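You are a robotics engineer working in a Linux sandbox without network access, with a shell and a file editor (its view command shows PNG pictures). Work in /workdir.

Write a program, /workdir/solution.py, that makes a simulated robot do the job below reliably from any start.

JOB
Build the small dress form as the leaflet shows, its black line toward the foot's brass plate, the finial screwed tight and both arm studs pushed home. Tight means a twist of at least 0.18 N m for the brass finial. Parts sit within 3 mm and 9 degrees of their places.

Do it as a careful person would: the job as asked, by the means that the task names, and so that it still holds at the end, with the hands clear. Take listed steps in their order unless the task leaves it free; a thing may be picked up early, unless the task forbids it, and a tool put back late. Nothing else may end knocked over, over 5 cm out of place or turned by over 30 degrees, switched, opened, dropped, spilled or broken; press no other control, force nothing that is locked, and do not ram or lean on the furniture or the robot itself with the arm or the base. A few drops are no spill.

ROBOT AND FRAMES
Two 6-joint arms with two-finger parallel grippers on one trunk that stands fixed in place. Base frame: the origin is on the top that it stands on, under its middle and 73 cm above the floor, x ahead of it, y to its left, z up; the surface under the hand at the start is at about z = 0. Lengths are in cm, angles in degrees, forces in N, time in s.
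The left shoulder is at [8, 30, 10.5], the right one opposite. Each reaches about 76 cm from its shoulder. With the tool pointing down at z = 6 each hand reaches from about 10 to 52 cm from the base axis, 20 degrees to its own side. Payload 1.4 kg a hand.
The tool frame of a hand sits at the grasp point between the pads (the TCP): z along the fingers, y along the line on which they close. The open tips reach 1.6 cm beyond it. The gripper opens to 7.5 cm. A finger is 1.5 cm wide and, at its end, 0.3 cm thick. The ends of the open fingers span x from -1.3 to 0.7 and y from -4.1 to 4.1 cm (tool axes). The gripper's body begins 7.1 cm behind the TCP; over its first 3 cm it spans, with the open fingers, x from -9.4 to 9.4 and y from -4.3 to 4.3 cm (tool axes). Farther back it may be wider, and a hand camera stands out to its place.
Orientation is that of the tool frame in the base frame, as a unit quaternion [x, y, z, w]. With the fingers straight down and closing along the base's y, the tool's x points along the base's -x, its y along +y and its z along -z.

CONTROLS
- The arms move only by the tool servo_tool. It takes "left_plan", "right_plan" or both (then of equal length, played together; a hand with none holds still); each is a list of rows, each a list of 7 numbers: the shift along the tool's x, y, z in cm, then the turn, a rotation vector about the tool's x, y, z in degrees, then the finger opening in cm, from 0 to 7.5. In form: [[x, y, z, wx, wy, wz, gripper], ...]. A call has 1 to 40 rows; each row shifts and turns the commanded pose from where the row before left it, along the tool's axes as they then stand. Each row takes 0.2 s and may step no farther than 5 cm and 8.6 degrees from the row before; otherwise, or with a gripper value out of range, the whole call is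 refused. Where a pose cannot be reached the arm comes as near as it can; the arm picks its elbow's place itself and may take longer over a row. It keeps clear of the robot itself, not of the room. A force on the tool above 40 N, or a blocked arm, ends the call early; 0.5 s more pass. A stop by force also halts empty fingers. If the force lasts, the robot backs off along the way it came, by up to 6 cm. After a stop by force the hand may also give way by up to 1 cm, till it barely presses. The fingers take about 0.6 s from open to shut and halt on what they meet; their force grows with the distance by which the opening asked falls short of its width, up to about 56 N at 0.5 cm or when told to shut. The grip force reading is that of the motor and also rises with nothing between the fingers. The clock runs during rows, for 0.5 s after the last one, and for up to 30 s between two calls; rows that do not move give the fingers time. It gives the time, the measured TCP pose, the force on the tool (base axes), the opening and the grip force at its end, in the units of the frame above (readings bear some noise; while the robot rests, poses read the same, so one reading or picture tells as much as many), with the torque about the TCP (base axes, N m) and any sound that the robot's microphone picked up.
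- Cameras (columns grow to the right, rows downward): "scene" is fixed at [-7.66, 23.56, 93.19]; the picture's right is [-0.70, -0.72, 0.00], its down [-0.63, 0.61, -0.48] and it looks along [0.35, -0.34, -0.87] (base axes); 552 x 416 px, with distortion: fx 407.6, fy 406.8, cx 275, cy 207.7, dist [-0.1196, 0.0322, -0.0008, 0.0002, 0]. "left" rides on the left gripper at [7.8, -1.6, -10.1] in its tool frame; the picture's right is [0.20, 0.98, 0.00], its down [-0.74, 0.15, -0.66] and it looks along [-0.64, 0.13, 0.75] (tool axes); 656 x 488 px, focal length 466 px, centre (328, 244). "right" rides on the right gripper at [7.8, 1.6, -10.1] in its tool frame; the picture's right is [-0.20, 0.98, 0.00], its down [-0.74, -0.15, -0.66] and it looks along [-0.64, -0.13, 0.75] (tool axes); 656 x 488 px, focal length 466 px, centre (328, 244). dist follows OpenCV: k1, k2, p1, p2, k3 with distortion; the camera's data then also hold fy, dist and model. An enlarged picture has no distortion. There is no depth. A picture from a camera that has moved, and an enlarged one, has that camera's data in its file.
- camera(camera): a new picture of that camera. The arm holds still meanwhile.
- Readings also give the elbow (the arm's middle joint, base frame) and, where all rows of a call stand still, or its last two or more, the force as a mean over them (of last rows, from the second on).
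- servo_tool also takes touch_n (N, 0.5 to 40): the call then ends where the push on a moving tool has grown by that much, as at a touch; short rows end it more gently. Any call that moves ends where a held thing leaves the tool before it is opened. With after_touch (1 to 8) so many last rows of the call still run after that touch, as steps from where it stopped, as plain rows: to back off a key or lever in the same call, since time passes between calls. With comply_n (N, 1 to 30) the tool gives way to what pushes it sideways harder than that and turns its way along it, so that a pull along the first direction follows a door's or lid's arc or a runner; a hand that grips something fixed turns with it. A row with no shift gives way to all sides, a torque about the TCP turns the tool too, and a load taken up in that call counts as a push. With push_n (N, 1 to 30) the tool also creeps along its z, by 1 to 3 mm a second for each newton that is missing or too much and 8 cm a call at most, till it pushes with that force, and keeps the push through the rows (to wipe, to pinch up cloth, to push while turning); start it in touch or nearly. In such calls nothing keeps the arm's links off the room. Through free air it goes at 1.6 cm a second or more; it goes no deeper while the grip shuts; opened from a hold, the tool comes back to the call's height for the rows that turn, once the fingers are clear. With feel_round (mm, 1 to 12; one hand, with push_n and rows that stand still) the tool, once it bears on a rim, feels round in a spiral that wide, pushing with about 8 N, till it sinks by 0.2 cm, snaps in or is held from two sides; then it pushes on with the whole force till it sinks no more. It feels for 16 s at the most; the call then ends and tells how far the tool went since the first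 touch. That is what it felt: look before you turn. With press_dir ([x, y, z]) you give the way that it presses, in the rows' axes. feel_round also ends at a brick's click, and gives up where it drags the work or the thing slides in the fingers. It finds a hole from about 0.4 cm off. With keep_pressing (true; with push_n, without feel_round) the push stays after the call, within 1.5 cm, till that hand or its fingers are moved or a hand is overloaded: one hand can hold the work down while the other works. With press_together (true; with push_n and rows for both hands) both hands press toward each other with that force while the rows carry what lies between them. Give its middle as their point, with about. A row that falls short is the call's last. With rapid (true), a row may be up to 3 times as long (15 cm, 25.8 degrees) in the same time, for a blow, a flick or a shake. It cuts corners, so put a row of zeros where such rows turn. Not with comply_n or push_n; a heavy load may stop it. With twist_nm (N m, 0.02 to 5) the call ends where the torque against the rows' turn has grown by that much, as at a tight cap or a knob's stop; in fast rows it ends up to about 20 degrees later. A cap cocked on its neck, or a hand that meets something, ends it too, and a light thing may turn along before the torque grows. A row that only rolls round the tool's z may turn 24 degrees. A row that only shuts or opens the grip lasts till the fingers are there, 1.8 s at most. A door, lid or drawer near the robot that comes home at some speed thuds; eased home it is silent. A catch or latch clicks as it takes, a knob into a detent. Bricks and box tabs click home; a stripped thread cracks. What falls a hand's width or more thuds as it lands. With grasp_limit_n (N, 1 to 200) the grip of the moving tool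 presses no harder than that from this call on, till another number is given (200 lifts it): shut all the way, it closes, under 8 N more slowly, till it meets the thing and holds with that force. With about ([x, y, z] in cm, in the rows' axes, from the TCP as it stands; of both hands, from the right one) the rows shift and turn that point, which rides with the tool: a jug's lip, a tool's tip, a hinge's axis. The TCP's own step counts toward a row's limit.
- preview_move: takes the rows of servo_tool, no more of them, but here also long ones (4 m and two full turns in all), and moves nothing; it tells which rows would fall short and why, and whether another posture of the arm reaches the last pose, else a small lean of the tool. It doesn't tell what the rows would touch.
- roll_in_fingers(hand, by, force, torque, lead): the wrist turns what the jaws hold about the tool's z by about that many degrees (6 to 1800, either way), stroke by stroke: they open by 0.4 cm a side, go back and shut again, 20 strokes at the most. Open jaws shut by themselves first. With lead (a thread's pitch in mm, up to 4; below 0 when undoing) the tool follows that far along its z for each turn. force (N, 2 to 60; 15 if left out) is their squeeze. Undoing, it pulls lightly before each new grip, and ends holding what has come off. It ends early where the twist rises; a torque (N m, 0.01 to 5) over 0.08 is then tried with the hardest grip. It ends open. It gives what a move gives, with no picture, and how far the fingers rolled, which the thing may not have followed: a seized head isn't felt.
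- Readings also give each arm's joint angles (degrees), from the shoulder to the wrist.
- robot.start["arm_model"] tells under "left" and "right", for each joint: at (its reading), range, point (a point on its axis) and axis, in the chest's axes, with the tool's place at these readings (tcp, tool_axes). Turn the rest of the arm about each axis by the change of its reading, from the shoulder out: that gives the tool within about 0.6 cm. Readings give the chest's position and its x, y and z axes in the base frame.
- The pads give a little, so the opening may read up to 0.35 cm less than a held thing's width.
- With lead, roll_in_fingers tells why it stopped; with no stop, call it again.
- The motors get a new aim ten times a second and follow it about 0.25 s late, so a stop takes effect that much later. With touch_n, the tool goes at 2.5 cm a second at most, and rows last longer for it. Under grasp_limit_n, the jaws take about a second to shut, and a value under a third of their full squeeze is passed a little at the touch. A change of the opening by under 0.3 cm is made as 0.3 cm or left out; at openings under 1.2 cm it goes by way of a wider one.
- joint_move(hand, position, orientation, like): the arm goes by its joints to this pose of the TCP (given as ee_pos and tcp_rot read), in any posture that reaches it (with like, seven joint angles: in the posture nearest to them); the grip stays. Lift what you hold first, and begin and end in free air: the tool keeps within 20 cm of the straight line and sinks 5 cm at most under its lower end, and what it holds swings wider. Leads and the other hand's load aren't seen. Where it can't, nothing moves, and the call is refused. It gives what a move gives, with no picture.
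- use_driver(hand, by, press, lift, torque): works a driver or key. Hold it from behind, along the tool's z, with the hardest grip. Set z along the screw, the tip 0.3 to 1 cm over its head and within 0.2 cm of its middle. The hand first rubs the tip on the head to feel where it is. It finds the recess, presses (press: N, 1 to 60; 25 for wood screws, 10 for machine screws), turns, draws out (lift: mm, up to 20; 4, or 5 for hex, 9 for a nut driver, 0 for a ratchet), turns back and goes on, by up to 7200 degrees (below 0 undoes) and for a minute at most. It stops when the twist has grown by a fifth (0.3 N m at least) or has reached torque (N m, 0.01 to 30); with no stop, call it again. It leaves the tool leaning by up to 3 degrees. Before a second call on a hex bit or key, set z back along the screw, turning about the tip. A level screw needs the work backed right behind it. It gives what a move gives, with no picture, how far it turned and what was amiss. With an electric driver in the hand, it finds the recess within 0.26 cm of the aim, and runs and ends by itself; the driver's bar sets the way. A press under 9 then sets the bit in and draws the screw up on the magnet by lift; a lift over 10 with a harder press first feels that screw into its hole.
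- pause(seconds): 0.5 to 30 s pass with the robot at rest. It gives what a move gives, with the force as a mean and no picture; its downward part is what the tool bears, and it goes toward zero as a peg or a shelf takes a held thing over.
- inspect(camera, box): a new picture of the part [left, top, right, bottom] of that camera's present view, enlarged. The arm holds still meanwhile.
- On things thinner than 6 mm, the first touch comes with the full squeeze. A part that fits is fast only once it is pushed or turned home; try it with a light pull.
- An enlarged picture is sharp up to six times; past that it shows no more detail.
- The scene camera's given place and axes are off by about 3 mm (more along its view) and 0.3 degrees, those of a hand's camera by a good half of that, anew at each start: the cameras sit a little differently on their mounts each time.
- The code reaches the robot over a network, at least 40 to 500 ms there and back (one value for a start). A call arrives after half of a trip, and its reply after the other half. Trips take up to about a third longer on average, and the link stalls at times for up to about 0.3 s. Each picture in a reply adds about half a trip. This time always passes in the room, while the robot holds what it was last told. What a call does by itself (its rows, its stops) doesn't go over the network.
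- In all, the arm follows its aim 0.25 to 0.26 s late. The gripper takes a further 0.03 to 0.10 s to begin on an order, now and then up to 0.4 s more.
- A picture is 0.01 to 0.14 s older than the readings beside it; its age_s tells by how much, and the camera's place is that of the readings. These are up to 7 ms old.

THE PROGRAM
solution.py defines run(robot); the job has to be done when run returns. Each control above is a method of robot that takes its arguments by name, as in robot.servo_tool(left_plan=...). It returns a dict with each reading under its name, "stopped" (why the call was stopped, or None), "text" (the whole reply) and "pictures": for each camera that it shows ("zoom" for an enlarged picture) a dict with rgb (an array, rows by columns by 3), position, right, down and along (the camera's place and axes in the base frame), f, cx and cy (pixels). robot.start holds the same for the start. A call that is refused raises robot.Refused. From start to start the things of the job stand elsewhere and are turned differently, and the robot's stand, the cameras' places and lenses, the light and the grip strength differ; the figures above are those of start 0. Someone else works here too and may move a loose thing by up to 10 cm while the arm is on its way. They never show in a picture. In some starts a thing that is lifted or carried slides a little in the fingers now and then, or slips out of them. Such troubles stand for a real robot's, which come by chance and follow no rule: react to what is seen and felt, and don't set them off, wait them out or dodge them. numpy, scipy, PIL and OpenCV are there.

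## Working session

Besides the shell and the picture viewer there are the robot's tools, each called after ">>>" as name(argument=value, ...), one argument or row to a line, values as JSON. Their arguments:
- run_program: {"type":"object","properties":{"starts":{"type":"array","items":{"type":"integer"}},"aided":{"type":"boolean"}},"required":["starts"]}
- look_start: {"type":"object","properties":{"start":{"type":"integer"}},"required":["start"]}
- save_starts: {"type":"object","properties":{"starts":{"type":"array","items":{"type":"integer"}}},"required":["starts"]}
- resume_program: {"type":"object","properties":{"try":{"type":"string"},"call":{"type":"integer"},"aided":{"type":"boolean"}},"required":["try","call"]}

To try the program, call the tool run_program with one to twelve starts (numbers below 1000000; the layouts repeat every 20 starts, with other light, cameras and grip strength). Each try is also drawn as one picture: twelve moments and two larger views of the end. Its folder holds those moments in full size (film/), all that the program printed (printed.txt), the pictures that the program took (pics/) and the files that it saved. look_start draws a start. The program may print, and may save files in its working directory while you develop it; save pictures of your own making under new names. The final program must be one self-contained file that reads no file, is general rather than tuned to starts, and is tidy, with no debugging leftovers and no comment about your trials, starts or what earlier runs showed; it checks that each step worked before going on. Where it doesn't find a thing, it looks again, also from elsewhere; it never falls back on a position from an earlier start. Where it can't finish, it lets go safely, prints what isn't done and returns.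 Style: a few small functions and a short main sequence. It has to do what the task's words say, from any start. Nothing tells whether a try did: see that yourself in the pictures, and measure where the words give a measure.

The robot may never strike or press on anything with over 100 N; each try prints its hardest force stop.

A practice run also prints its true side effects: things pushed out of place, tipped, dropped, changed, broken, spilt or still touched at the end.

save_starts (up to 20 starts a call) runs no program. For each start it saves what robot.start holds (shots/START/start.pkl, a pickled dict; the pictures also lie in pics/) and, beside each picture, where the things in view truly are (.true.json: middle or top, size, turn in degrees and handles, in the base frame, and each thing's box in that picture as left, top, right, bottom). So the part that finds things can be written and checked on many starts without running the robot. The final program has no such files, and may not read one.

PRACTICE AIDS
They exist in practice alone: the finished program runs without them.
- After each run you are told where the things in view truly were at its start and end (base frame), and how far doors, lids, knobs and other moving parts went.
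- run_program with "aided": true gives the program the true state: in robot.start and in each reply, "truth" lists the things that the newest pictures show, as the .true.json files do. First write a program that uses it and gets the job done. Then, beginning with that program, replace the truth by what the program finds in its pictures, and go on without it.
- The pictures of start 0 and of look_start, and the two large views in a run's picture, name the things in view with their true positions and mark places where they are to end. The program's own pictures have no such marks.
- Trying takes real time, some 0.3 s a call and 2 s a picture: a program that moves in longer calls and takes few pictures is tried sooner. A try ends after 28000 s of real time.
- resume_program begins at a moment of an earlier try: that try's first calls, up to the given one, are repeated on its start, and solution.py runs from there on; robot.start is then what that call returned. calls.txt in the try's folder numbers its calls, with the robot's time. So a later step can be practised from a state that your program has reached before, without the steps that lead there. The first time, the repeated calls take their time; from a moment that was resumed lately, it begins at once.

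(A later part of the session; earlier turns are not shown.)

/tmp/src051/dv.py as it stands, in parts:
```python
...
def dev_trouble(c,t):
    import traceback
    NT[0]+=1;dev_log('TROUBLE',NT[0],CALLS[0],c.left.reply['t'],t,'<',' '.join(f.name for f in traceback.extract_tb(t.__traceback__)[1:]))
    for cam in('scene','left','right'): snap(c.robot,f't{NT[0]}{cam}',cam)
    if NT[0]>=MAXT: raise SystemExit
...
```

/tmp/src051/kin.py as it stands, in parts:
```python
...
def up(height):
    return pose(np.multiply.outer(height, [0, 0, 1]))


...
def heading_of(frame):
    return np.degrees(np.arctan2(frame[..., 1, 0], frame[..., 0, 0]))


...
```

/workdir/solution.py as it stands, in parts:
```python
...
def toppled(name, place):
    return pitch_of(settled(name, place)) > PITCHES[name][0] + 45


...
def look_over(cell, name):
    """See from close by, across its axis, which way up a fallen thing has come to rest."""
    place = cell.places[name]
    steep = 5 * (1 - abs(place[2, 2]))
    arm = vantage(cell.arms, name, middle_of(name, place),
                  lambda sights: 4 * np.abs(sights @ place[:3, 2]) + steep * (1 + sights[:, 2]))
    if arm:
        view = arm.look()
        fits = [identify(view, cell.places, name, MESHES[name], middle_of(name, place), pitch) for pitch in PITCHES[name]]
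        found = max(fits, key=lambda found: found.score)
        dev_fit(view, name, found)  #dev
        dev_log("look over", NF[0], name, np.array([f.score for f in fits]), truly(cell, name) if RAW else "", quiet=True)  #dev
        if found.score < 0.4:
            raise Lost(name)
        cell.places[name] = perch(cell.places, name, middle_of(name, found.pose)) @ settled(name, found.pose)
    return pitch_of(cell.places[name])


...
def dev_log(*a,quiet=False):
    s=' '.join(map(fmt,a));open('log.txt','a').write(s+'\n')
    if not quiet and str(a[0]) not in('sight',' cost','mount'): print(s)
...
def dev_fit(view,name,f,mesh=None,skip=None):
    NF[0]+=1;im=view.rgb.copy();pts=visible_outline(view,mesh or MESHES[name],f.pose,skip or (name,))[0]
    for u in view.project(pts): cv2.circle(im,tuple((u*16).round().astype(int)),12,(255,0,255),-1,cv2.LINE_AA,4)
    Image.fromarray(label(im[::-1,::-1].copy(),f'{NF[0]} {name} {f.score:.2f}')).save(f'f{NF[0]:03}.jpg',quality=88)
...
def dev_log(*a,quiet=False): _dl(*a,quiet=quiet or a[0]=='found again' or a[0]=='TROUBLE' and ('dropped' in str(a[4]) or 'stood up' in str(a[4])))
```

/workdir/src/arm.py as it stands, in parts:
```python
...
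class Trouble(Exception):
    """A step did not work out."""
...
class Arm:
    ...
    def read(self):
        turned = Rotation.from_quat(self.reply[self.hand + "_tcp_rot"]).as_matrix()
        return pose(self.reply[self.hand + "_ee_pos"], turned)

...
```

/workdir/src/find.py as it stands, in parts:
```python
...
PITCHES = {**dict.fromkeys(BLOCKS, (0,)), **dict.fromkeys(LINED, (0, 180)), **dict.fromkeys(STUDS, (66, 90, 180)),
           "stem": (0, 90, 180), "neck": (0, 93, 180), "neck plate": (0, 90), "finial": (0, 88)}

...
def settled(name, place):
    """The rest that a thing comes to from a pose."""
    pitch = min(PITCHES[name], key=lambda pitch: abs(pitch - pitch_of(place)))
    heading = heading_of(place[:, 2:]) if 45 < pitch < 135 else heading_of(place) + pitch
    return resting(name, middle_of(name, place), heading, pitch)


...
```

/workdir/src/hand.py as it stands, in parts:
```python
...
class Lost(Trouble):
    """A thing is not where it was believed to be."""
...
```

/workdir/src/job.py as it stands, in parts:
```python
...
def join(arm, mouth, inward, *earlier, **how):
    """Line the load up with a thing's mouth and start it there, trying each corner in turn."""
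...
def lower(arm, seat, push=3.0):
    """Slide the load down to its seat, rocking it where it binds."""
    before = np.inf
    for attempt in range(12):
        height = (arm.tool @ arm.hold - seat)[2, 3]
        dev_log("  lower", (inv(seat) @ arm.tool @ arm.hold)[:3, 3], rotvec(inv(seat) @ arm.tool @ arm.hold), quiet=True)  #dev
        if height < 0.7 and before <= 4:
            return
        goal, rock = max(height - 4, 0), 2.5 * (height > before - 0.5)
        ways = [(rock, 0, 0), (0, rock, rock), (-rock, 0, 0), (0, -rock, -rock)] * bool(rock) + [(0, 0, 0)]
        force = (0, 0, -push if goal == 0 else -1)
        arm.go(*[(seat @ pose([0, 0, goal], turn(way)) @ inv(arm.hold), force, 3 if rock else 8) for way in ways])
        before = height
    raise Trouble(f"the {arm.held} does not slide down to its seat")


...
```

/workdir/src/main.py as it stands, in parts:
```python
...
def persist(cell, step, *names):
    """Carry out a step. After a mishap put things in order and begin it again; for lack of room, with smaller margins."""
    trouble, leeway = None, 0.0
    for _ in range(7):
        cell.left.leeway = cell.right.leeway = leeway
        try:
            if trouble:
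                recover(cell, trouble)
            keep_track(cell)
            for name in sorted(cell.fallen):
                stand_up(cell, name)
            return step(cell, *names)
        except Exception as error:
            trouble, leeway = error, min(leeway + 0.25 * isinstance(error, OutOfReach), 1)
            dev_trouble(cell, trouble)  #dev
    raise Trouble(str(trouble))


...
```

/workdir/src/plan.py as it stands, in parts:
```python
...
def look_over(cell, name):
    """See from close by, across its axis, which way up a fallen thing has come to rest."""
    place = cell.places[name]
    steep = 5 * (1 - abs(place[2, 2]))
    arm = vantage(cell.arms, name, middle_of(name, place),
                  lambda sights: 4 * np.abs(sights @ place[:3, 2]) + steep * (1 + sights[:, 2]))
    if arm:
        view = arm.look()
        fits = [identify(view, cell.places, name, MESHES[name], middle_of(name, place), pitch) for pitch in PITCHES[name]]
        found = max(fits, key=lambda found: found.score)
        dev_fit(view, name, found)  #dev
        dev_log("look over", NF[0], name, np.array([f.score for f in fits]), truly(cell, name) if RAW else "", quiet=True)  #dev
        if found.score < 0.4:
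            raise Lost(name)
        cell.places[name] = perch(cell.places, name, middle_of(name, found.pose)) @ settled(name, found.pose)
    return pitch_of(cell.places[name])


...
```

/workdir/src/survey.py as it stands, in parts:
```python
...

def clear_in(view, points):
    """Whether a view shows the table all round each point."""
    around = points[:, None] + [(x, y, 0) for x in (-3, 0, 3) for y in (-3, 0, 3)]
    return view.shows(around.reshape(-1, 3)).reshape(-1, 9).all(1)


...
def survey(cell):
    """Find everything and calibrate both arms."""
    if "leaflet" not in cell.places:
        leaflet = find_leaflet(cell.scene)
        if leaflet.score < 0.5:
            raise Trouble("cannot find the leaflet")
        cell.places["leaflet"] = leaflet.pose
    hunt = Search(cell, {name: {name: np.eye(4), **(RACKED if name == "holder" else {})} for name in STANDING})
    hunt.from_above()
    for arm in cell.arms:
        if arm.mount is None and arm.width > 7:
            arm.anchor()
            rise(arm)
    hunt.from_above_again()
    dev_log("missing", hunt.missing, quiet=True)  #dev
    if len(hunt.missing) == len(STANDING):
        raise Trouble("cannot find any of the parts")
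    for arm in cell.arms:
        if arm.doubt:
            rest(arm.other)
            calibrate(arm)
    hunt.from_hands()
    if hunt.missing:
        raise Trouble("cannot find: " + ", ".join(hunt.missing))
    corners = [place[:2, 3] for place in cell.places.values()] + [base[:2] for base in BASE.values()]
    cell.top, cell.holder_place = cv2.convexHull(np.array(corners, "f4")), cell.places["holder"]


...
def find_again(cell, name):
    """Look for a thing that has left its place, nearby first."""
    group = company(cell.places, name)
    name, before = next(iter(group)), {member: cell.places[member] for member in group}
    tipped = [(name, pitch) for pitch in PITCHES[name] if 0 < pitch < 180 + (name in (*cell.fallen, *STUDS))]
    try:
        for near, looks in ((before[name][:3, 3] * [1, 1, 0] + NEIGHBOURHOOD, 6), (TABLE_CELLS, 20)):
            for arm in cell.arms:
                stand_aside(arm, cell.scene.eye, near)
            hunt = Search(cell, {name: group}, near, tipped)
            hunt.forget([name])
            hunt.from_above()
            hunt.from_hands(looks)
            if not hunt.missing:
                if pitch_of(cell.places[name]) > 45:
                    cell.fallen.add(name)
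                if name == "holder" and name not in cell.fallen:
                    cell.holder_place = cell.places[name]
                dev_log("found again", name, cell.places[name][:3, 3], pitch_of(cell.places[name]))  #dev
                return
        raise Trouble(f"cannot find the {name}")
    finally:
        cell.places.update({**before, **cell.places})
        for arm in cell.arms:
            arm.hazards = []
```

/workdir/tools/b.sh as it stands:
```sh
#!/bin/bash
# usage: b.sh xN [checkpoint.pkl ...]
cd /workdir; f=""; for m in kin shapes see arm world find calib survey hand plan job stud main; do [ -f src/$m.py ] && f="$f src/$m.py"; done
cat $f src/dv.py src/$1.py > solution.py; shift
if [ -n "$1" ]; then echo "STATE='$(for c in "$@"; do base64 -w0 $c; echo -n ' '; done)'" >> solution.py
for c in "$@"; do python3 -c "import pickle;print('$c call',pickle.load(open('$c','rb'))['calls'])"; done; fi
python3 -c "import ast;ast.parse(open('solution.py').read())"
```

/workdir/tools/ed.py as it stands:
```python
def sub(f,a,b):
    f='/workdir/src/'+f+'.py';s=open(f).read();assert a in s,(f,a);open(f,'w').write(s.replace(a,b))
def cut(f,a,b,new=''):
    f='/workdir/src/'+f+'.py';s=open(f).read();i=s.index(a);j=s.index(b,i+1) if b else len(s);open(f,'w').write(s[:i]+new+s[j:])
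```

```bash
cd /workdir && cat > /tmp/e1.py <<'EOF'
exec(open('tools/ed.py').read())
sub('find','"finial": (0, 88)}','"finial": (0, 88, 143, 180)}')
sub('find','if 45 < pitch < 135 else heading_of(place) + pitch','if pitch % 180 else heading_of(place) + pitch')
sub('plan','''        if found.score < 0.4:
            raise Lost(name)
        cell.places[name] = perch''','''        if found.score < 0.46:
            raise Lost(name)
        cell.places[name] = perch''')
sub('survey','''def clear_in(view, points):''','''class Missing(Trouble):
    """A search of the whole table has not turned a thing up."""


def clear_in(view, points):''')
sub('survey','raise Trouble(f"cannot find the {name}")','raise Missing(f"cannot find the {name}")')
sub('survey','raise Trouble("cannot find: " + ", ".join(hunt.missing))','raise Missing("cannot find: " + ", ".join(hunt.missing))')
sub('main','''    trouble, leeway = None, 0.0
    for _ in range(7):
''','''    trouble, leeway, patience = None, 0.0, 8
    while patience > 0:
''')
sub('main','''            dev_trouble(cell, trouble)  #dev''','''            patience -= 3 if isinstance(error, Missing) else 1
            dev_trouble(cell, trouble)  #dev''')
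EOF
python3 /tmp/e1.py && sed -i 's/^MAXT=8/MAXT=14/' src/dv.py && tools/b.sh x0 && (timeout 560 python3 -u tools/all.py 14 > /tmp/all14.txt 2>&1 &) ; cat src/stud.py; grep -h "look over" runs/05*/log.txt | head -60
```

```text
# ---------------------------------------------------------------- the finial

TIGHT = 0.31
BEARING = (0, 0, -6)


def orbit_of(arm, place):
    """Grasps of the finial all round its axis, as far as the arm gets in one clockwise sweep."""
    radial = np.degrees(np.arctan2(*(place[:3, 3] - BASE[arm.hand])[1::-1])) - heading_of(place)
    grasps = np.array([grasp_of("finial", radial + by, 62, behind=-0.7, height=1.9) for by in range(70, -71, -5)])
    good = arm.fits(place @ grasps, spare=12, opening=5.5, skip=tuple(SEATS), alone=True)
    runs = np.split(np.arange(len(good)), np.flatnonzero(np.diff(good)) + 1)
    return grasps[max(runs, key=lambda run: good[run].sum())] if good.any() else grasps[:0]


def start_finial(cell):
    """Set the finial on the column's thread and give it the first turn."""
    arm, top = fetch(cell, "finial"), cell.places["foot"] @ up(26.8)

    def at(tip, height, by):
        return pose(tip[:3, 3], top[:3, :3]) @ pose([0, 0, height], rot(2, by)) @ inv(arm.hold)

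    def sight():
        tip = line_up(arm, top)
        dev_log("finial on", (arm.tool @ arm.hold - tip)[:3, 3], quiet=True)  #dev
        return tip, (arm.tool @ arm.hold - tip)[:3, 3]

    turns = np.arange(50, -61, -5)
    turns = turns[arm.joints(at(top, 1.4, turns))[1] > 8]
    rest(arm.other)
    arm.travel(at(top, 2.5, 0))
    vantage([arm.other], *watching(arm, top, at(top, 0, [turns[0], 0, turns[-1]])))
    for attempt in range(12):
        arm.go((at(top, 1, turns[0]), 0, 5))
        tip, aside = sight()[0], 0.12 * (attempt > 1) * rot(2, 137 * attempt)[:, 0]
        for _ in range(3):
            aim = pose(aside) @ tip
            arm.settle(at(aim, 1.2, turns[0]), at(aim, 0.3, turns[0]), 0.08)
            tip, miss = sight()
            if np.hypot(*(miss - aside)[:2]) < 0.1:
                break
        arm.go((at(aim, -0.3, turns[0]), 0, 4), (at(aim, -0.5, turns[0]), (0, 0, -2.5), 4))
        if sight()[1][2] < -0.15:
            arm.go(*[(at(aim, -0.5, by), (0, 0, -3.5), 2) for by in turns])
            if sight()[1][2] < -0.38:
                let_go(arm, 5.5, top @ up(-0.6))
                return arm.go((backed(arm.aim, 3), 0, 4))
        arm.go((up(1.5) @ arm.aim, 0, 4))
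    raise Trouble("the finial does not take the thread")


def go_to_finial(cell):
    """Bring the better placed hand round the finial, to the end of its sweep; returns the arm and the sweep's grasps."""
    finial = cell.places["finial"]
    arm = max(cell.arms, key=lambda arm: len(orbit_of(arm, finial)))
    grasps = orbit_of(arm, finial)
    rest(arm.other)
    arm.jaws(5.5)
    arm.travel(up(2) @ finial @ backed(grasps[len(grasps) // 2], 2))
    arm.go(*[(finial @ grasp, 0, 1) for grasp in grasps[len(grasps) // 2:]])
    return arm, grasps


def sweep_back(arm, finial, grasps):
    """Go back round the finial with open fingers; returns its place as seen from both ends of the sweep."""
    first = arm.look()
    arm.go(*[(finial @ grasp, 0, 1) for grasp in grasps[::-1]])
    moved = triangulate([first, arm.look()], {"finial": finial}, finial[:3, 3])
    return pose((moved @ finial)[:3, 3], finial[:3, :3])


def screw_in(cell, arm, axis, grasps):
    """One clockwise stroke, bearing down to keep the foot still; at each halt, the twist beyond the free thread's."""
    arm.settle(up(0.5) @ axis @ grasps[0], axis @ grasps[0], 0.3)
    arm.jaws(0)
    arm.go((arm.aim, BEARING, 3))
    at, gain = 0, 0
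    while at < len(grasps) - 1:
        part = axis @ grasps[at + 1:at + (3 if gain > 0.1 else 7)]
        arm.go(*[(tool, BEARING, 1) for tool in part], (part[-1], BEARING, 3))
        at, twist = at + len(part), arm.reply[arm.hand + "_moment"][2]
        gain = twist - np.median([free for near, free in cell.twists[:36] if abs(near - at) < 5] or 0.1)
        cell.twists.append((at, twist))
        yield gain


def watch_foot(arms, keep_off=()):
    """Take a hand to where its camera sees the foot's brass plate."""
    foot = arms[0].places["foot"]
    return vantage(arms, "foot", apply(foot, [0, -2, 2])[0], lambda sights: 2 - 2 * sights @ foot[:3, 1], keep_off)


def follow_foot(cell, watcher):
    """Take note of how the foot has turned or slid; returns its heading."""
    before = cell.places["foot"]
    if watcher:
        locate(watcher, "foot")
    after = cell.places["foot"]
    middle = (after if gap(before, after)[0] > 1 else before)[:3, 3]
    put(cell.places, company(cell.places, "foot"), upright(middle, heading_of(after)))
    return heading_of(after)


def tighten_finial(cell):
    """Screw the finial down until the twist is well above what is asked, or so high that the whole foot turns."""
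    arm, grasps = go_to_finial(cell)
    axis = cell.places["finial"]
    foot_heading = partial(follow_foot, cell, watch_foot([arm.other], axis @ grasps[::3]))
    heading, gains, tight = foot_heading(), [0, 0], False
    for _ in range(700 // len(grasps)):
        axis = sweep_back(arm, axis, grasps)
        n = len(gains)  #dev
        for gain in screw_in(cell, arm, axis, grasps):
            gains.append(gain)
            steady = np.mean(gains[-3:])
            tight = steady > TIGHT or gain > TIGHT + 0.09 or steady > 0.15 and wrap(foot_heading() - heading) < -5
            if tight:
                break
        dev_log("stroke", axis[:3, 3], np.array(gains[n:]), cell.twists[-1][1], arm.width, truly(cell, "foot") if RAW and (tight or gain > 0.1) else "", quiet=True)  #dev
        arm.go((nudge(arm.aim, axis[:3, 3], np.array([0, 0, 0, 0, 0, 4.0 * tight])), 0, 3))
        arm.jaws(5.5)
        if tight:
            foot_heading()
            cell.places["finial"] = cell.places["foot"] @ up(SEATS["finial"])
            return arm.go((backed(arm.aim, 3), 0, 4))
    raise Trouble("the finial does not come tight")


# ---------------------------------------------------------------- the arm studs

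STUD_LEAN = 12
SPINS = np.arange(-60, 61, 10)
# Ways to work a stud in: down, aside and lean.
WIGGLE = [(0, 0, (0, -6)), (0, 0, (5, -2)), (0, 0, (-5, -2)), (-0.4, 0, (0, -2)), (0, 0.5, (0, -2)),
          (0, -0.5, (0, -2)), (0, 0, (0, -2))]
PRESSERS = np.array([pose([0, 0, PIN + 0.25 + abs(slant) / 100], rot(2, roll) @ rot(1, 180 - slant)) @ pose([-0.1, 0, -1.55])
                     for roll in range(0, 360, 6) for slant in range(-24, 25, 4)])


def stud_holes(cell):
    """Each stud's hole; the first is on the left arm's side."""
    return dict(zip(STUDS[::-1], sorted(cell.places["shoulder"] @ STUD_HOLES, key=lambda hole: -hole[1, 3])))


def spin_costs(arm, hole, grasp):
    """How awkward it is to start a stud with a grasp, for each turn of the hand about the hole's axis."""
    leaning = hole @ pose([(0, 0, -1.6), (0, 0, -1), (0, 0, 3), (-2.5, 0, 3)], rot(1, [-6, STUD_LEAN, 0, 0]))
    tools = leaning @ (pose(rotation=rot(2, SPINS)) @ grasp)[:, None]
    return 2 * strain(arm, tools, 3.5, ("shoulder", "bust", "neck", *STUDS)) + np.abs(SPINS) / 200


def starting_grips(cell, hole):
    return [grip for arm in cell.arms for tilt in (56, 45, 32)
            for grip in stud_grips(arm, 0, tilt, spin_costs(arm, hole, stud_grasp(0, tilt)).min())]


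def bare_hole(views, hole, least=0.8):
    """Where the views that face a stud hole show it; None if they show no hole."""
    views = [view for view in views if unit(view.eye - hole[:3, 3]) @ hole[:3, 2] > 0.4]
    with suppress(Lost):
        return pose((triangulate(views, {"hole": hole}, hole[:3, 3], least, (*SEATS, *STUDS)) @ hole)[:3, 3], hole[:3, :3])


def sight_hole(arm, hole):
    """Look past the stud in the hand at its hole."""
    tool = hole @ up(2.5) @ inv(arm.hold)
    arm.go((pose(2.5 * (tool @ arm.mount)[:3, 1]) @ tool, 0, 6))
    views = both_views(arm)
    with suppress(Lost):
        hole = pose((triangulate(views, stack(arm.places), hole[:3, 3]) @ hole)[:3, 3], hole[:3, :3])
    seen = bare_hole(views[:1], hole, 0.68)
    return hole if seen is None else seen


def stud_leg(arm, mouth, height, down=0.0, side=0.0, lean=(0, -2), push=0.0, rows=4):
    return mouth @ pose([down, side, height], turn([*lean, 0])) @ inv(arm.hold), -push * mouth[:3, 2], rows


def work_in(arm, mouth, hole):
    """Wiggle a stud into the hole under its tip. Returns whether it is in: then it keeps the hand from going up or down."""
    leg = partial(stud_leg, arm, mouth)
    for _ in range(4):
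        arm.go(*[leg(-1.8, *way, 3) for way in WIGGLE])
        heights = []
        for down in (1, -1):
            arm.go(leg(-1.3, down, push=1.5, rows=7))
            heights.append((arm.tool @ arm.hold - mouth)[2, 3])
        arm.go(leg(-1.3, push=1.5))
        dev_log("caught", np.array(heights), true_studs(arm), quiet=True)  #dev
        if np.ptp(heights) > 0.22 or not -1.2 < np.mean(heights) < 0.45:
            return False
        if np.mean(heights) > -0.2:
            miss = (inv(line_up(arm, hole)) @ arm.tool @ arm.hold)[:2, 3]
            dev_log("miss", miss, quiet=True)  #dev
            if np.hypot(*miss) < 0.5:
                return True
        else:
            holds = swing(np.arange(-20, 21)) @ arm.hold
            lifts = (arm.tool @ (holds - arm.hold))[:, 2, 3]
            arm.hold = holds[np.abs(lifts + np.mean(heights)).argmin()]
    return False


def start_stud(cell, name):
    """Get a stud far enough into its hole to stay: lean it, slide it down over the hole and work it in."""
    arm, leaning = fetch(cell, name, starting_grips(cell, stud_holes(cell)[name])), (0, STUD_LEAN)
    for asides in ((0, 0), (0, 0.2), (-0.2, 0), (0.4, -0.4)):
        follow_foot(cell, watch_foot([arm.other], [arm.tool]))
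        hole = stud_holes(cell)[name]
        costs, leg = spin_costs(arm, hole, inv(arm.hold)), partial(stud_leg, arm, hole)
        if costs.min() == np.inf:
            raise Trouble(f"{name} is held the wrong way for its hole")
        arm.hold = arm.hold @ pose(rotation=rot(2, -SPINS[costs.argmin()]))
        rest(arm.other)
        arm.travel(leg(3, -2)[0])
        vantage([arm.other], *watching(arm, hole, [leg(3, -2)[0], leg(-1.8)[0], leg(1, lean=leaning)[0]]))
        for aside in asides:
            mouth = sight_hole(arm, hole) @ pose([0, aside, 0])
            arm.settle(*[stud_leg(arm, mouth, height, -0.5, 0, leaning)[0] for height in (1.5, 0.6)])
            dev_log("hole", (inv(hole) @ mouth)[:3, 3], true_studs(cell), quiet=True)  #dev
            mouth = mouth @ up(-(inv(hole) @ mouth)[2, 3])
            leg = partial(stud_leg, arm, mouth)
            arm.go(leg(-1, -0.5, 0, leaning, 1, 7), leg(-1.1, 0.8, 0, leaning, 1.5, 9),
                   leg(-1.3, 0.4, 0, (3, 6), 1.5), leg(-1.5, 0.1, 0, (-3, 0), 2))
            if work_in(arm, mouth, hole):
                arm.go(*[leg(-1.8, *way, 3) for way in WIGGLE], leg(-1.3, -0.1, push=0.5))
                arm.go((arm.tool, 0, 3))
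                let_go(arm, 3.5, hole @ up(-0.4))
                return arm.go((pose(3.5 * hole[:3, 2]) @ arm.aim, 0, 6))
            arm.go(leg(2, rows=6))
        arm.go(leg(5))
    raise Trouble(f"{name} does not go into its hole")


def best_presser(arm, hole):
    """The grip in line with a hole under which the arm's joints bend least when it presses."""
    tools = hole @ up(np.array([-2.6, 3.6])) @ PRESSERS[:, None]
    q, reach = arm.joints(tools)
    good = np.flatnonzero(reach.min(1) > 6)
    moved = forward(arm.hand, q[good, :1] + 0.01 * np.eye(7, 6, -1)) @ [0, 0, 1.6, 1]
    levers = (moved[:, 1:] - moved[:, :1]) @ hole[:, 2] / np.radians(0.01)
    costs = (levers**2 / arm.GAINS).sum(1) / 10 + (1 - reach[good].min(1) / 15).clip(0)
    for k in np.argsort(costs)[:10]:
        if strain(arm, tools[good[k], None], 3.6, ("shoulder", "bust", *STUDS))[0] < np.inf:
            return Grip(arm, PRESSERS[good[k]], 3.6, costs[k])
    return Grip(arm, None, 0, np.inf)


def sight_stud(arm, name, stud, hole):
    """Where a stud sits in its hole, or with no name where one would sit if it were sunk flush."""
    view, face = arm.look(), stud @ up(PIN + 0.25)
    bare = bare_hole([view], hole if name else face)
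    if bare is None and name:
        moved = triangulate([view], {name: stud}, face[:3, 3], 0, SEATS)
        return pose((moved @ face - face)[:3, 3]) @ stud
    if name:
        arm.places[name] = settled(name, hole @ up(4))
        raise Lost(name)
    return stud if bare is None else bare @ up(-PIN - 0.25)


def face_hole(arm, hole, name):
    """Bring a hand before the stud in a hole, or shut before the bare hole; returns its poses at the touch and at the end."""
    home, grip = hole @ up(-PIN if name else -PIN - 0.25), best_presser(arm, hole)
    if grip.grasp is None:
        raise OutOfReach(f"the {arm.hand} hand cannot press on the form's side")
    stud = arm.places.get(name, home)
    arm.jaws(grip.opening if name else 0)
    arm.travel(hole @ up(3.6) @ grip.grasp)
    for distance in (3, 2):
        arm.go((stud @ up(distance) @ grip.grasp, 0, 4))
        stud = sight_stud(arm, name, stud, hole)
    arm.settle(stud @ up(1.7) @ grip.grasp, stud @ up(0 if name else 0.6) @ grip.grasp)
    return stud @ grip.grasp, stud @ up((inv(stud) @ home)[2, 3]) @ grip.grasp


def press_studs(cell, force):
    """Squeeze the form between both hands, which pushes the studs in it home."""
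    holes = list(stud_holes(cell).values())
    names = [name if name in company(cell.places, "foot") else None for name in stud_holes(cell)]
    rest(cell.right)
    hands = [(arm, hole[:3, 2], *face_hole(arm, hole, name)) for arm, hole, name in zip(cell.arms, holes, names)]
    for arm in cell.arms:
        arm.jaws(0)
    for step, share in enumerate((*np.linspace(0, 1, 11), *np.linspace(0.87, 0, 8))):
        for arm, outward, touch, home in hands[::(-1)**step]:
            arm.go((between(touch, home, [min(step / 6, 1)])[0], -force * share * outward, 3))
        dev_log("press", share, [((arm.tool - home)[:3, 3] @ holes[0][:3, :3], round(arm.reply[arm.hand + "_contact_force"] @ outward)) for arm, outward, touch, home in hands], quiet=True)  #dev
    for arm, name in zip(cell.arms, names):
        if name:
            arm.jaws(3.6)
    for arm, outward, _, home in hands:
        arm.go((pose(5 * outward) @ home, 0, 6))


def crown(places):
    """The dark and the brass part on top of the form."""
    return {name: places[name] for name in ("neck plate", "finial")}


def stands_out(cell, name):
    """How far a stud is from home, as seen from the form's front or back."""
    home = stud_holes(cell)[name] @ up(-PIN)
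    arm = vantage(cell.arms, "foot", home[:3, 3] + [0, 0, 2], lambda sights: 9 * np.abs(sights @ home[:3, 2] + 0.1))
    if not arm:
        raise Trouble(f"no place to look at {name} from")
    view = arm.look()
    tie(view, crown(cell.places))
    spread = (*(0.08 + 0.8 * np.abs(home[:3, 2])), 2, 2, 2)
    found = fit([view], MESHES[name], [home @ up(0.4)], 1.2, spread, (name,))
    dev_fit(view, name, found)  #dev
    dev_log("stands out", NF[0], name, found.score, (inv(home) @ found.pose)[:3, 3], true_studs(cell), quiet=True)  #dev
    if found.score < 0.35:
        raise Trouble(f"cannot see how far {name} is in")
    return (inv(home) @ found.pose)[2, 3]


def fit_stud(cell, name):
    if name not in company(cell.places, "foot"):
        start_stud(cell, name)
    for force, near in ((29, 0.16), (34, 0.2), (37, 0.28)):
        follow_foot(cell, watch_foot(cell.arms))
        press_studs(cell, force)
        left = stands_out(cell, name)
        cell.places[name] = stud_holes(cell)[name] @ up(np.clip(left, 0, 1.2) - PIN)
        if left < near:
            return
    raise Trouble(f"{name} does not go home")
look over 68 rib [0.77 0.  ] {'rib': ([19.8, 42.5, 1.0], 67.0, 0)}
look over 32 hem plate [0.67] {'hem plate': ([6.1, 11.7, 0.4], -115.0, 0)}
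look over 130 finial [0.  0.4] {'finial': ([31.5, -7.4, 1.3], 82.0, 88)}
look over 131 finial [0.   0.48] {'finial': ([31.5, -7.4, 1.3], 82.0, 88)}
look over 132 finial [0.   0.35] {'finial': ([31.5, -7.4, 1.3], 82.0, 88)}
look over 133 finial [0. 0.] {'finial': ([31.5, -7.4, 1.3], 82.0, 88)}
look over 134 finial [0.   0.37] {'finial': ([31.5, -7.4, 1.3], 82.0, 88)}
look over 69 rib [0.48 0.42] {'rib': ([19.0, 24.8, 1.0], 39.0, 0)}
look over 241 stud 2 [0.59 0.33 0.  ] {}
look over 37 stem [0.75 0.   0.82] {'stem': ([15.0, -47.1, 1.9], -138.0, 180)}
look over 41 stem [0.   0.65 0.  ] {'stem': ([49.5, -9.9, 1.7], -82.0, 90)}
look over 45 stem [0.75 0.   0.82] {'stem': ([29.2, -40.4, 1.9], 93.0, 180)}
look over 52 stem [0.   0.69 0.  ] {'stem': ([22.5, 15.9, 1.6], -13.0, 90)}
look over 59 stem [0.77 0.   0.77] {'stem': ([28.1, -38.4, 1.9], -17.0, 0)}
look over 62 neck [0.83 0.3  0.46] {'neck': ([28.7, -31.3, 0.9], -114.0, 0)}
look over 65 bust [0. 0.] {'bust': ([36.3, 26.7, 2.6], -140.0, 55)}
look over 66 bust [0. 0.] {'bust': ([36.3, 26.7, 2.6], -140.0, 55)}
look over 67 bust [0. 0.] {'bust': ([36.3, 26.7, 2.6], -140.0, 55)}
look over 28 finial [0.   0.51] {'finial': ([50.0, -30.0, 1.4], -8.0, 143)}
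look over 29 finial [0.43 0.38] {'finial': ([50.0, -30.0, 1.4], -8.0, 143)}
look over 32 neck [0.88 0.49 0.69] {'neck': ([42.5, -25.9, 0.9], 90.0, 0)}
look over 28 neck [0.75 0.39 0.56] {'neck': ([40.1, -7.8, 0.9], -152.0, 0)}
look over 31 finial [0.   0.68] {'finial': ([40.7, -21.3, 1.3], -33.0, 88)}
look over 38 finial [0.93 0.55] {'finial': ([14.7, 10.7, 1.4], 62.0, 0)}
look over 41 shoulder [0.13 0.  ] {'shoulder': ([32.0, 6.5, 2.4], -28.0, 19)}
look over 42 shoulder [0. 0.] {'shoulder': ([32.0, 6.5, 2.4], -28.0, 19)}
look over 43 shoulder [0. 0.] {'shoulder': ([32.0, 6.5, 2.4], -28.0, 19)}
look over 26 finial [0.97 0.47] {'finial': ([57.8, -31.0, 1.4], -173.0, 0)}
look over 29 stem [0.7  0.   0.67] {'stem': ([38.9, 10.9, 1.9], -145.0, 0)}
look over 32 bust [0.72 0.52] {'bust': ([49.5, 12.9, 1.3], 165.0, 0)}
look over 6 foot [0.64] {'foot': ([41.4, 14.5, 1.7], 176.0, 0)}
look over 32 finial [0.43 0.74] {'finial': ([55.9, -15.9, 1.3], 71.0, 88)}
look over 39 finial [0.82 0.52] {'finial': ([31.1, 10.3, 1.4], 124.0, 0)}
look over 42 neck [0.46 0.49 0.62] {}
look over 43 neck [0.42 0.45 0.57] {}
look over 44 neck [0.39 0.48 0.58] {}
look over 45 neck [0.33 0.52 0.59] {}
look over 52 neck [0.   0.71 0.  ] {'neck': ([35.1, -18.9, 1.4], 3.0, 90)}
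look over 56 neck [0.76 0.4  0.44] {'neck': ([42.4, 6.4, 0.9], -105.0, 0)}
look over 59 bust [0.78 0.35] {'bust': ([30.0, 17.1, 1.3], -72.0, 0)}
look over 28 neck [0.   0.74 0.  ] {'neck': ([26.4, -10.6, 1.4], -21.0, 90)}
look over 35 neck [0.8  0.39 0.69] {'neck': ([29.1, 17.0, 0.9], 105.0, 0)}
look over 38 finial [0.85 0.52] {'finial': ([22.7, -6.2, 1.4], -137.0, 0)}
look over 25 neck [0.76 0.06 0.68] {'neck': ([32.6, -1.8, 0.9], -117.0, 0)}
look over 28 stem [0.   0.62 0.  ] {'stem': ([44.4, 0.5, 1.7], 23.0, 90)}
look over 32 stem [0.75 0.   0.83] {'stem': ([31.8, 20.2, 1.9], -93.0, 180)}
look over 39 stem [0.   0.68 0.  ] {'stem': ([14.5, -15.9, 1.7], 31.0, 90)}
look over 43 stem [0.68 0.42 0.74] {'stem': ([46.1, 7.2, 1.9], 132.0, 180)}
look over 50 stem [0.   0.69 0.  ] {'stem': ([20.4, -16.1, 1.7], -170.0, 90)}
look over 57 stem [0.76 0.   0.75] {'stem': ([33.9, 24.1, 1.9], -67.0, 0)}
look over 60 shoulder [0.74 0.32] {'shoulder': ([37.3, 9.3, 1.7], -16.0, 0)}
look over 26 stem [0.47 0.   0.44] {'stem': ([51.2, -16.1, 1.9], -103.0, 0)}
look over 25 neck [0.82 0.47 0.69] {'neck': ([28.1, -5.2, 0.9], 90.0, 0)}
look over 28 stem [0.73 0.   0.78] {'stem': ([51.3, -5.0, 1.9], -25.0, 180)}
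look over 35 stem [0.   0.65 0.  ] {'stem': ([35.3, -6.7, 1.7], -71.0, 90)}
look over 39 stem [0.7  0.   0.75] {}
look over 46 stem [0.   0.64 0.  ] {'stem': ([37.2, -11.7, 1.6], -78.0, 90)}
look over 50 stem [0.65 0.   0.73] {'stem': ([25.2, -12.3, 1.9], -13.0, 180)}
look over 57 stem [0.   0.68 0.  ] {'stem': ([27.9, -35.0, 1.7], -34.0, 90)}
look over 64 stem [0.77 0.   0.53] {'stem': ([21.9, 26.4, 1.9], 105.0, 0)}
```

```bash
cd /workdir && cat > /tmp/e2.py <<'EOF'
exec(open('tools/ed.py').read())
sub('plan','if found.score < 0.46:','if found.score < 0.44:')
sub('plan','''        found = max(fits, key=lambda found: found.score)
        dev_fit(view, name, found)  #dev
        dev_log("look over"''','''        found = max(fits, key=lambda found: found.score - 0.025 * toppled(name, found.pose))
        dev_fit(view, name, found)  #dev
        dev_log("look over"''')
EOF
python3 /tmp/e2.py
cat > tools/tidy.py <<'EOF'
import ast,sys,re,builtins
mods='kin shapes see arm world find calib survey hand plan job stud main'.split()
s=''.join(l for m in mods for l in open(f'/workdir/src/{m}.py') if not l.rstrip().endswith('#dev'))
out=sys.argv[1] if len(sys.argv)>1 else '/workdir/solution.py'
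open(out,'w').write(s)
t=ast.parse(s)
loads={n.id for n in ast.walk(t) if isinstance(n,ast.Name) and isinstance(n.ctx,ast.Load)}
stores={n.id for n in ast.walk(t) if isinstance(n,ast.Name) and not isinstance(n.ctx,ast.Load)}|{n.arg for n in ast.walk(t) if isinstance(n,ast.arg)}|{n.name for n in ast.walk(t) if isinstance(n,(ast.FunctionDef,ast.ClassDef,ast.ExceptHandler))}|{(a.asname or a.name) for n in ast.walk(t) if isinstance(n,(ast.Import,ast.ImportFrom)) for a in n.names}
attrs={n.attr for n in ast.walk(t) if isinstance(n,ast.Attribute) and isinstance(n.ctx,ast.Load)}
print('lines',s.count('\n'),'chars',len(s),'longest',max(map(len,s.split('\n'))))
print('undefined',loads-stores-set(dir(builtins)))
print('unused',{x for x in stores-loads-attrs if x})
print('unused attrs',{n.attr for n in ast.walk(t) if isinstance(n,ast.Attribute) and isinstance(n.ctx,ast.Store)}-attrs)
for f in ast.walk(t):
    if isinstance(f,ast.FunctionDef):
        L={n.id for n in ast.walk(f) if isinstance(n,ast.Name) and isinstance(n.ctx,ast.Load)}
        S={n.id for n in ast.walk(f) if isinstance(n,ast.Name) and isinstance(n.ctx,ast.Store)}|{n.arg for n in ast.walk(f) if isinstance(n,ast.arg)}
        if S-L-{'_','self'}: print(' local unused',f.name,S-L-{'_','self'})
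print('dev words',re.findall(r'.*(?:dev_|truth|checkpoint).*',s))
EOF
python3 tools/tidy.py /tmp/tidy.py; sleep 150; tail -5 /tmp/all14.txt
```

```text
lines 2641 chars 124422 longest 131
undefined set()
unused {'_'}
unused attrs set()
 local unused calibrate_mount {'skip', 'eye'}
 local unused vantage {'cost'}
 local unused lower {'attempt'}
dev words []
   14 tighten the finial FAIL the finial does not come tight ['tighten_finial']
   14 tighten the finial FAIL the finial does not come tight ['tighten_finial']
   14 tighten the finial FAIL the finial does not come tight ['tighten_finial']
14 ['site 5.92 [28. -2.] -78.00'] moves foot hip waist rib bust shoulder finial t 3507 cpu [4] 152
```

```bash
cd /workdir && cat /tmp/all14.txt | head -20; grep -n "moment" tools/sim.py tools/all.py; cat tools/all.py; grep -h "stroke" runs/051_start*/log.txt | awk '{print}' | grep -v "\[\]" | tail -0; for s in runs/051_start*; do grep "stroke" $s/log.txt | tail -1; done
```

```text
   14 tighten the finial FAIL the finial does not come tight ['tighten_finial']
   14 tighten the finial FAIL the finial does not come tight ['tighten_finial']
   14 tighten the finial FAIL the finial does not come tight ['tighten_finial']
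14 ['site 5.92 [28. -2.] -78.00'] moves foot hip waist rib bust shoulder finial t 3507 cpu [4] 152
tools/sim.py:60:        r[h+'_moment']=[0,0,.5];r[h+'_contact_force']=np.zeros(3)
import sys
exec(open('/workdir/tools/sim.py').read())
for s in map(int,sys.argv[1:]): simrun(s)
stroke [30.5   1.84 25.42] [0.24 0.29 0.26 0.42] 0.52 2.44 {'foot': ([30.1, 1.5, 1.7], -104.0, 0)}
stroke [18.02 -2.32 25.78] [0.28 0.36] 0.43 2.46 {'foot': ([17.6, -2.2, 1.7], -103.0, 0)}
stroke [19.99  2.33 25.82] [0.21 0.27 0.28 0.26] 0.35 2.49 {'foot': ([20.1, 1.6, 1.7], 97.0, 0)}
stroke [28.9  -2.11 25.6 ] [0.14 0.13 0.14 0.2  0.2  0.27 0.24 0.3 ] 0.33 2.47 {'foot': ([29.0, -3.1, 1.7], -77.0, 0)}
stroke [18.3  -1.96 25.81] [0.22 0.17 0.23 0.36] 0.45 2.51 {'foot': ([18.1, -2.9, 1.7], -108.0, 0)}
stroke [22.44 -2.37 25.76] [0.15 0.21 0.19 0.29 0.26 0.32] 0.38 2.45 {'foot': ([22.2, -2.3, 1.7], 77.0, 0)}
stroke [28.37  1.34 25.85] [0.14 0.19 0.17 0.17 0.23 0.26 0.3 ] 0.36 2.50 {'foot': ([28.4, 1.7, 1.7], -103.0, 0)}
stroke [26.36  2.16 25.89] [0.2  0.32] 0.39 2.48 {'foot': ([26.5, 2.0, 1.7], 77.0, 0)}
stroke [26.62  1.6  25.86] [0.15 0.14 0.18 0.18 0.27 0.29 0.3 ] 0.37 2.46 {'foot': ([25.7, 2.1, 1.7], 77.0, 0)}
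stroke [32.24 12.48 25.61] [0.19 0.17 0.27 0.3  0.24] 0.31 2.52 {'foot': ([31.4, 12.6, 1.7], 121.0, 0)}
```

```bash
cd /workdir && sed -i "s/_moment'\]=\[0,0,.5\]/_moment']=[0,0,.6]/" tools/sim.py && python3 - <<'EOF'
exec(open('tools/ed.py').read())
sub('job','''    before = np.inf
    for attempt in range(12):''','''    before = np.inf
    for _ in range(12):''')
EOF
tools/b.sh x0; ls -d runs/051* runs/050* runs/049*; timeout 500 python3 -u tools/all.py 14 2>&1 | tail
```

```text
runs/051_start54
runs/051_start58
runs/051_start63
runs/051_start71
runs/051_start75
runs/051_start76
runs/051_start77
runs/051_start81
runs/051_start84
runs/051_start85
runs/051_start88
runs/051_start90
14 ['site 5.92 [28. -2.] -78.00'] moves foot hip waist rib bust shoulder finial stud t 1661 cpu [4] 166
ls: cannot access 'runs/050*': No such file or directory
ls: cannot access 'runs/049*': No such file or directory
```

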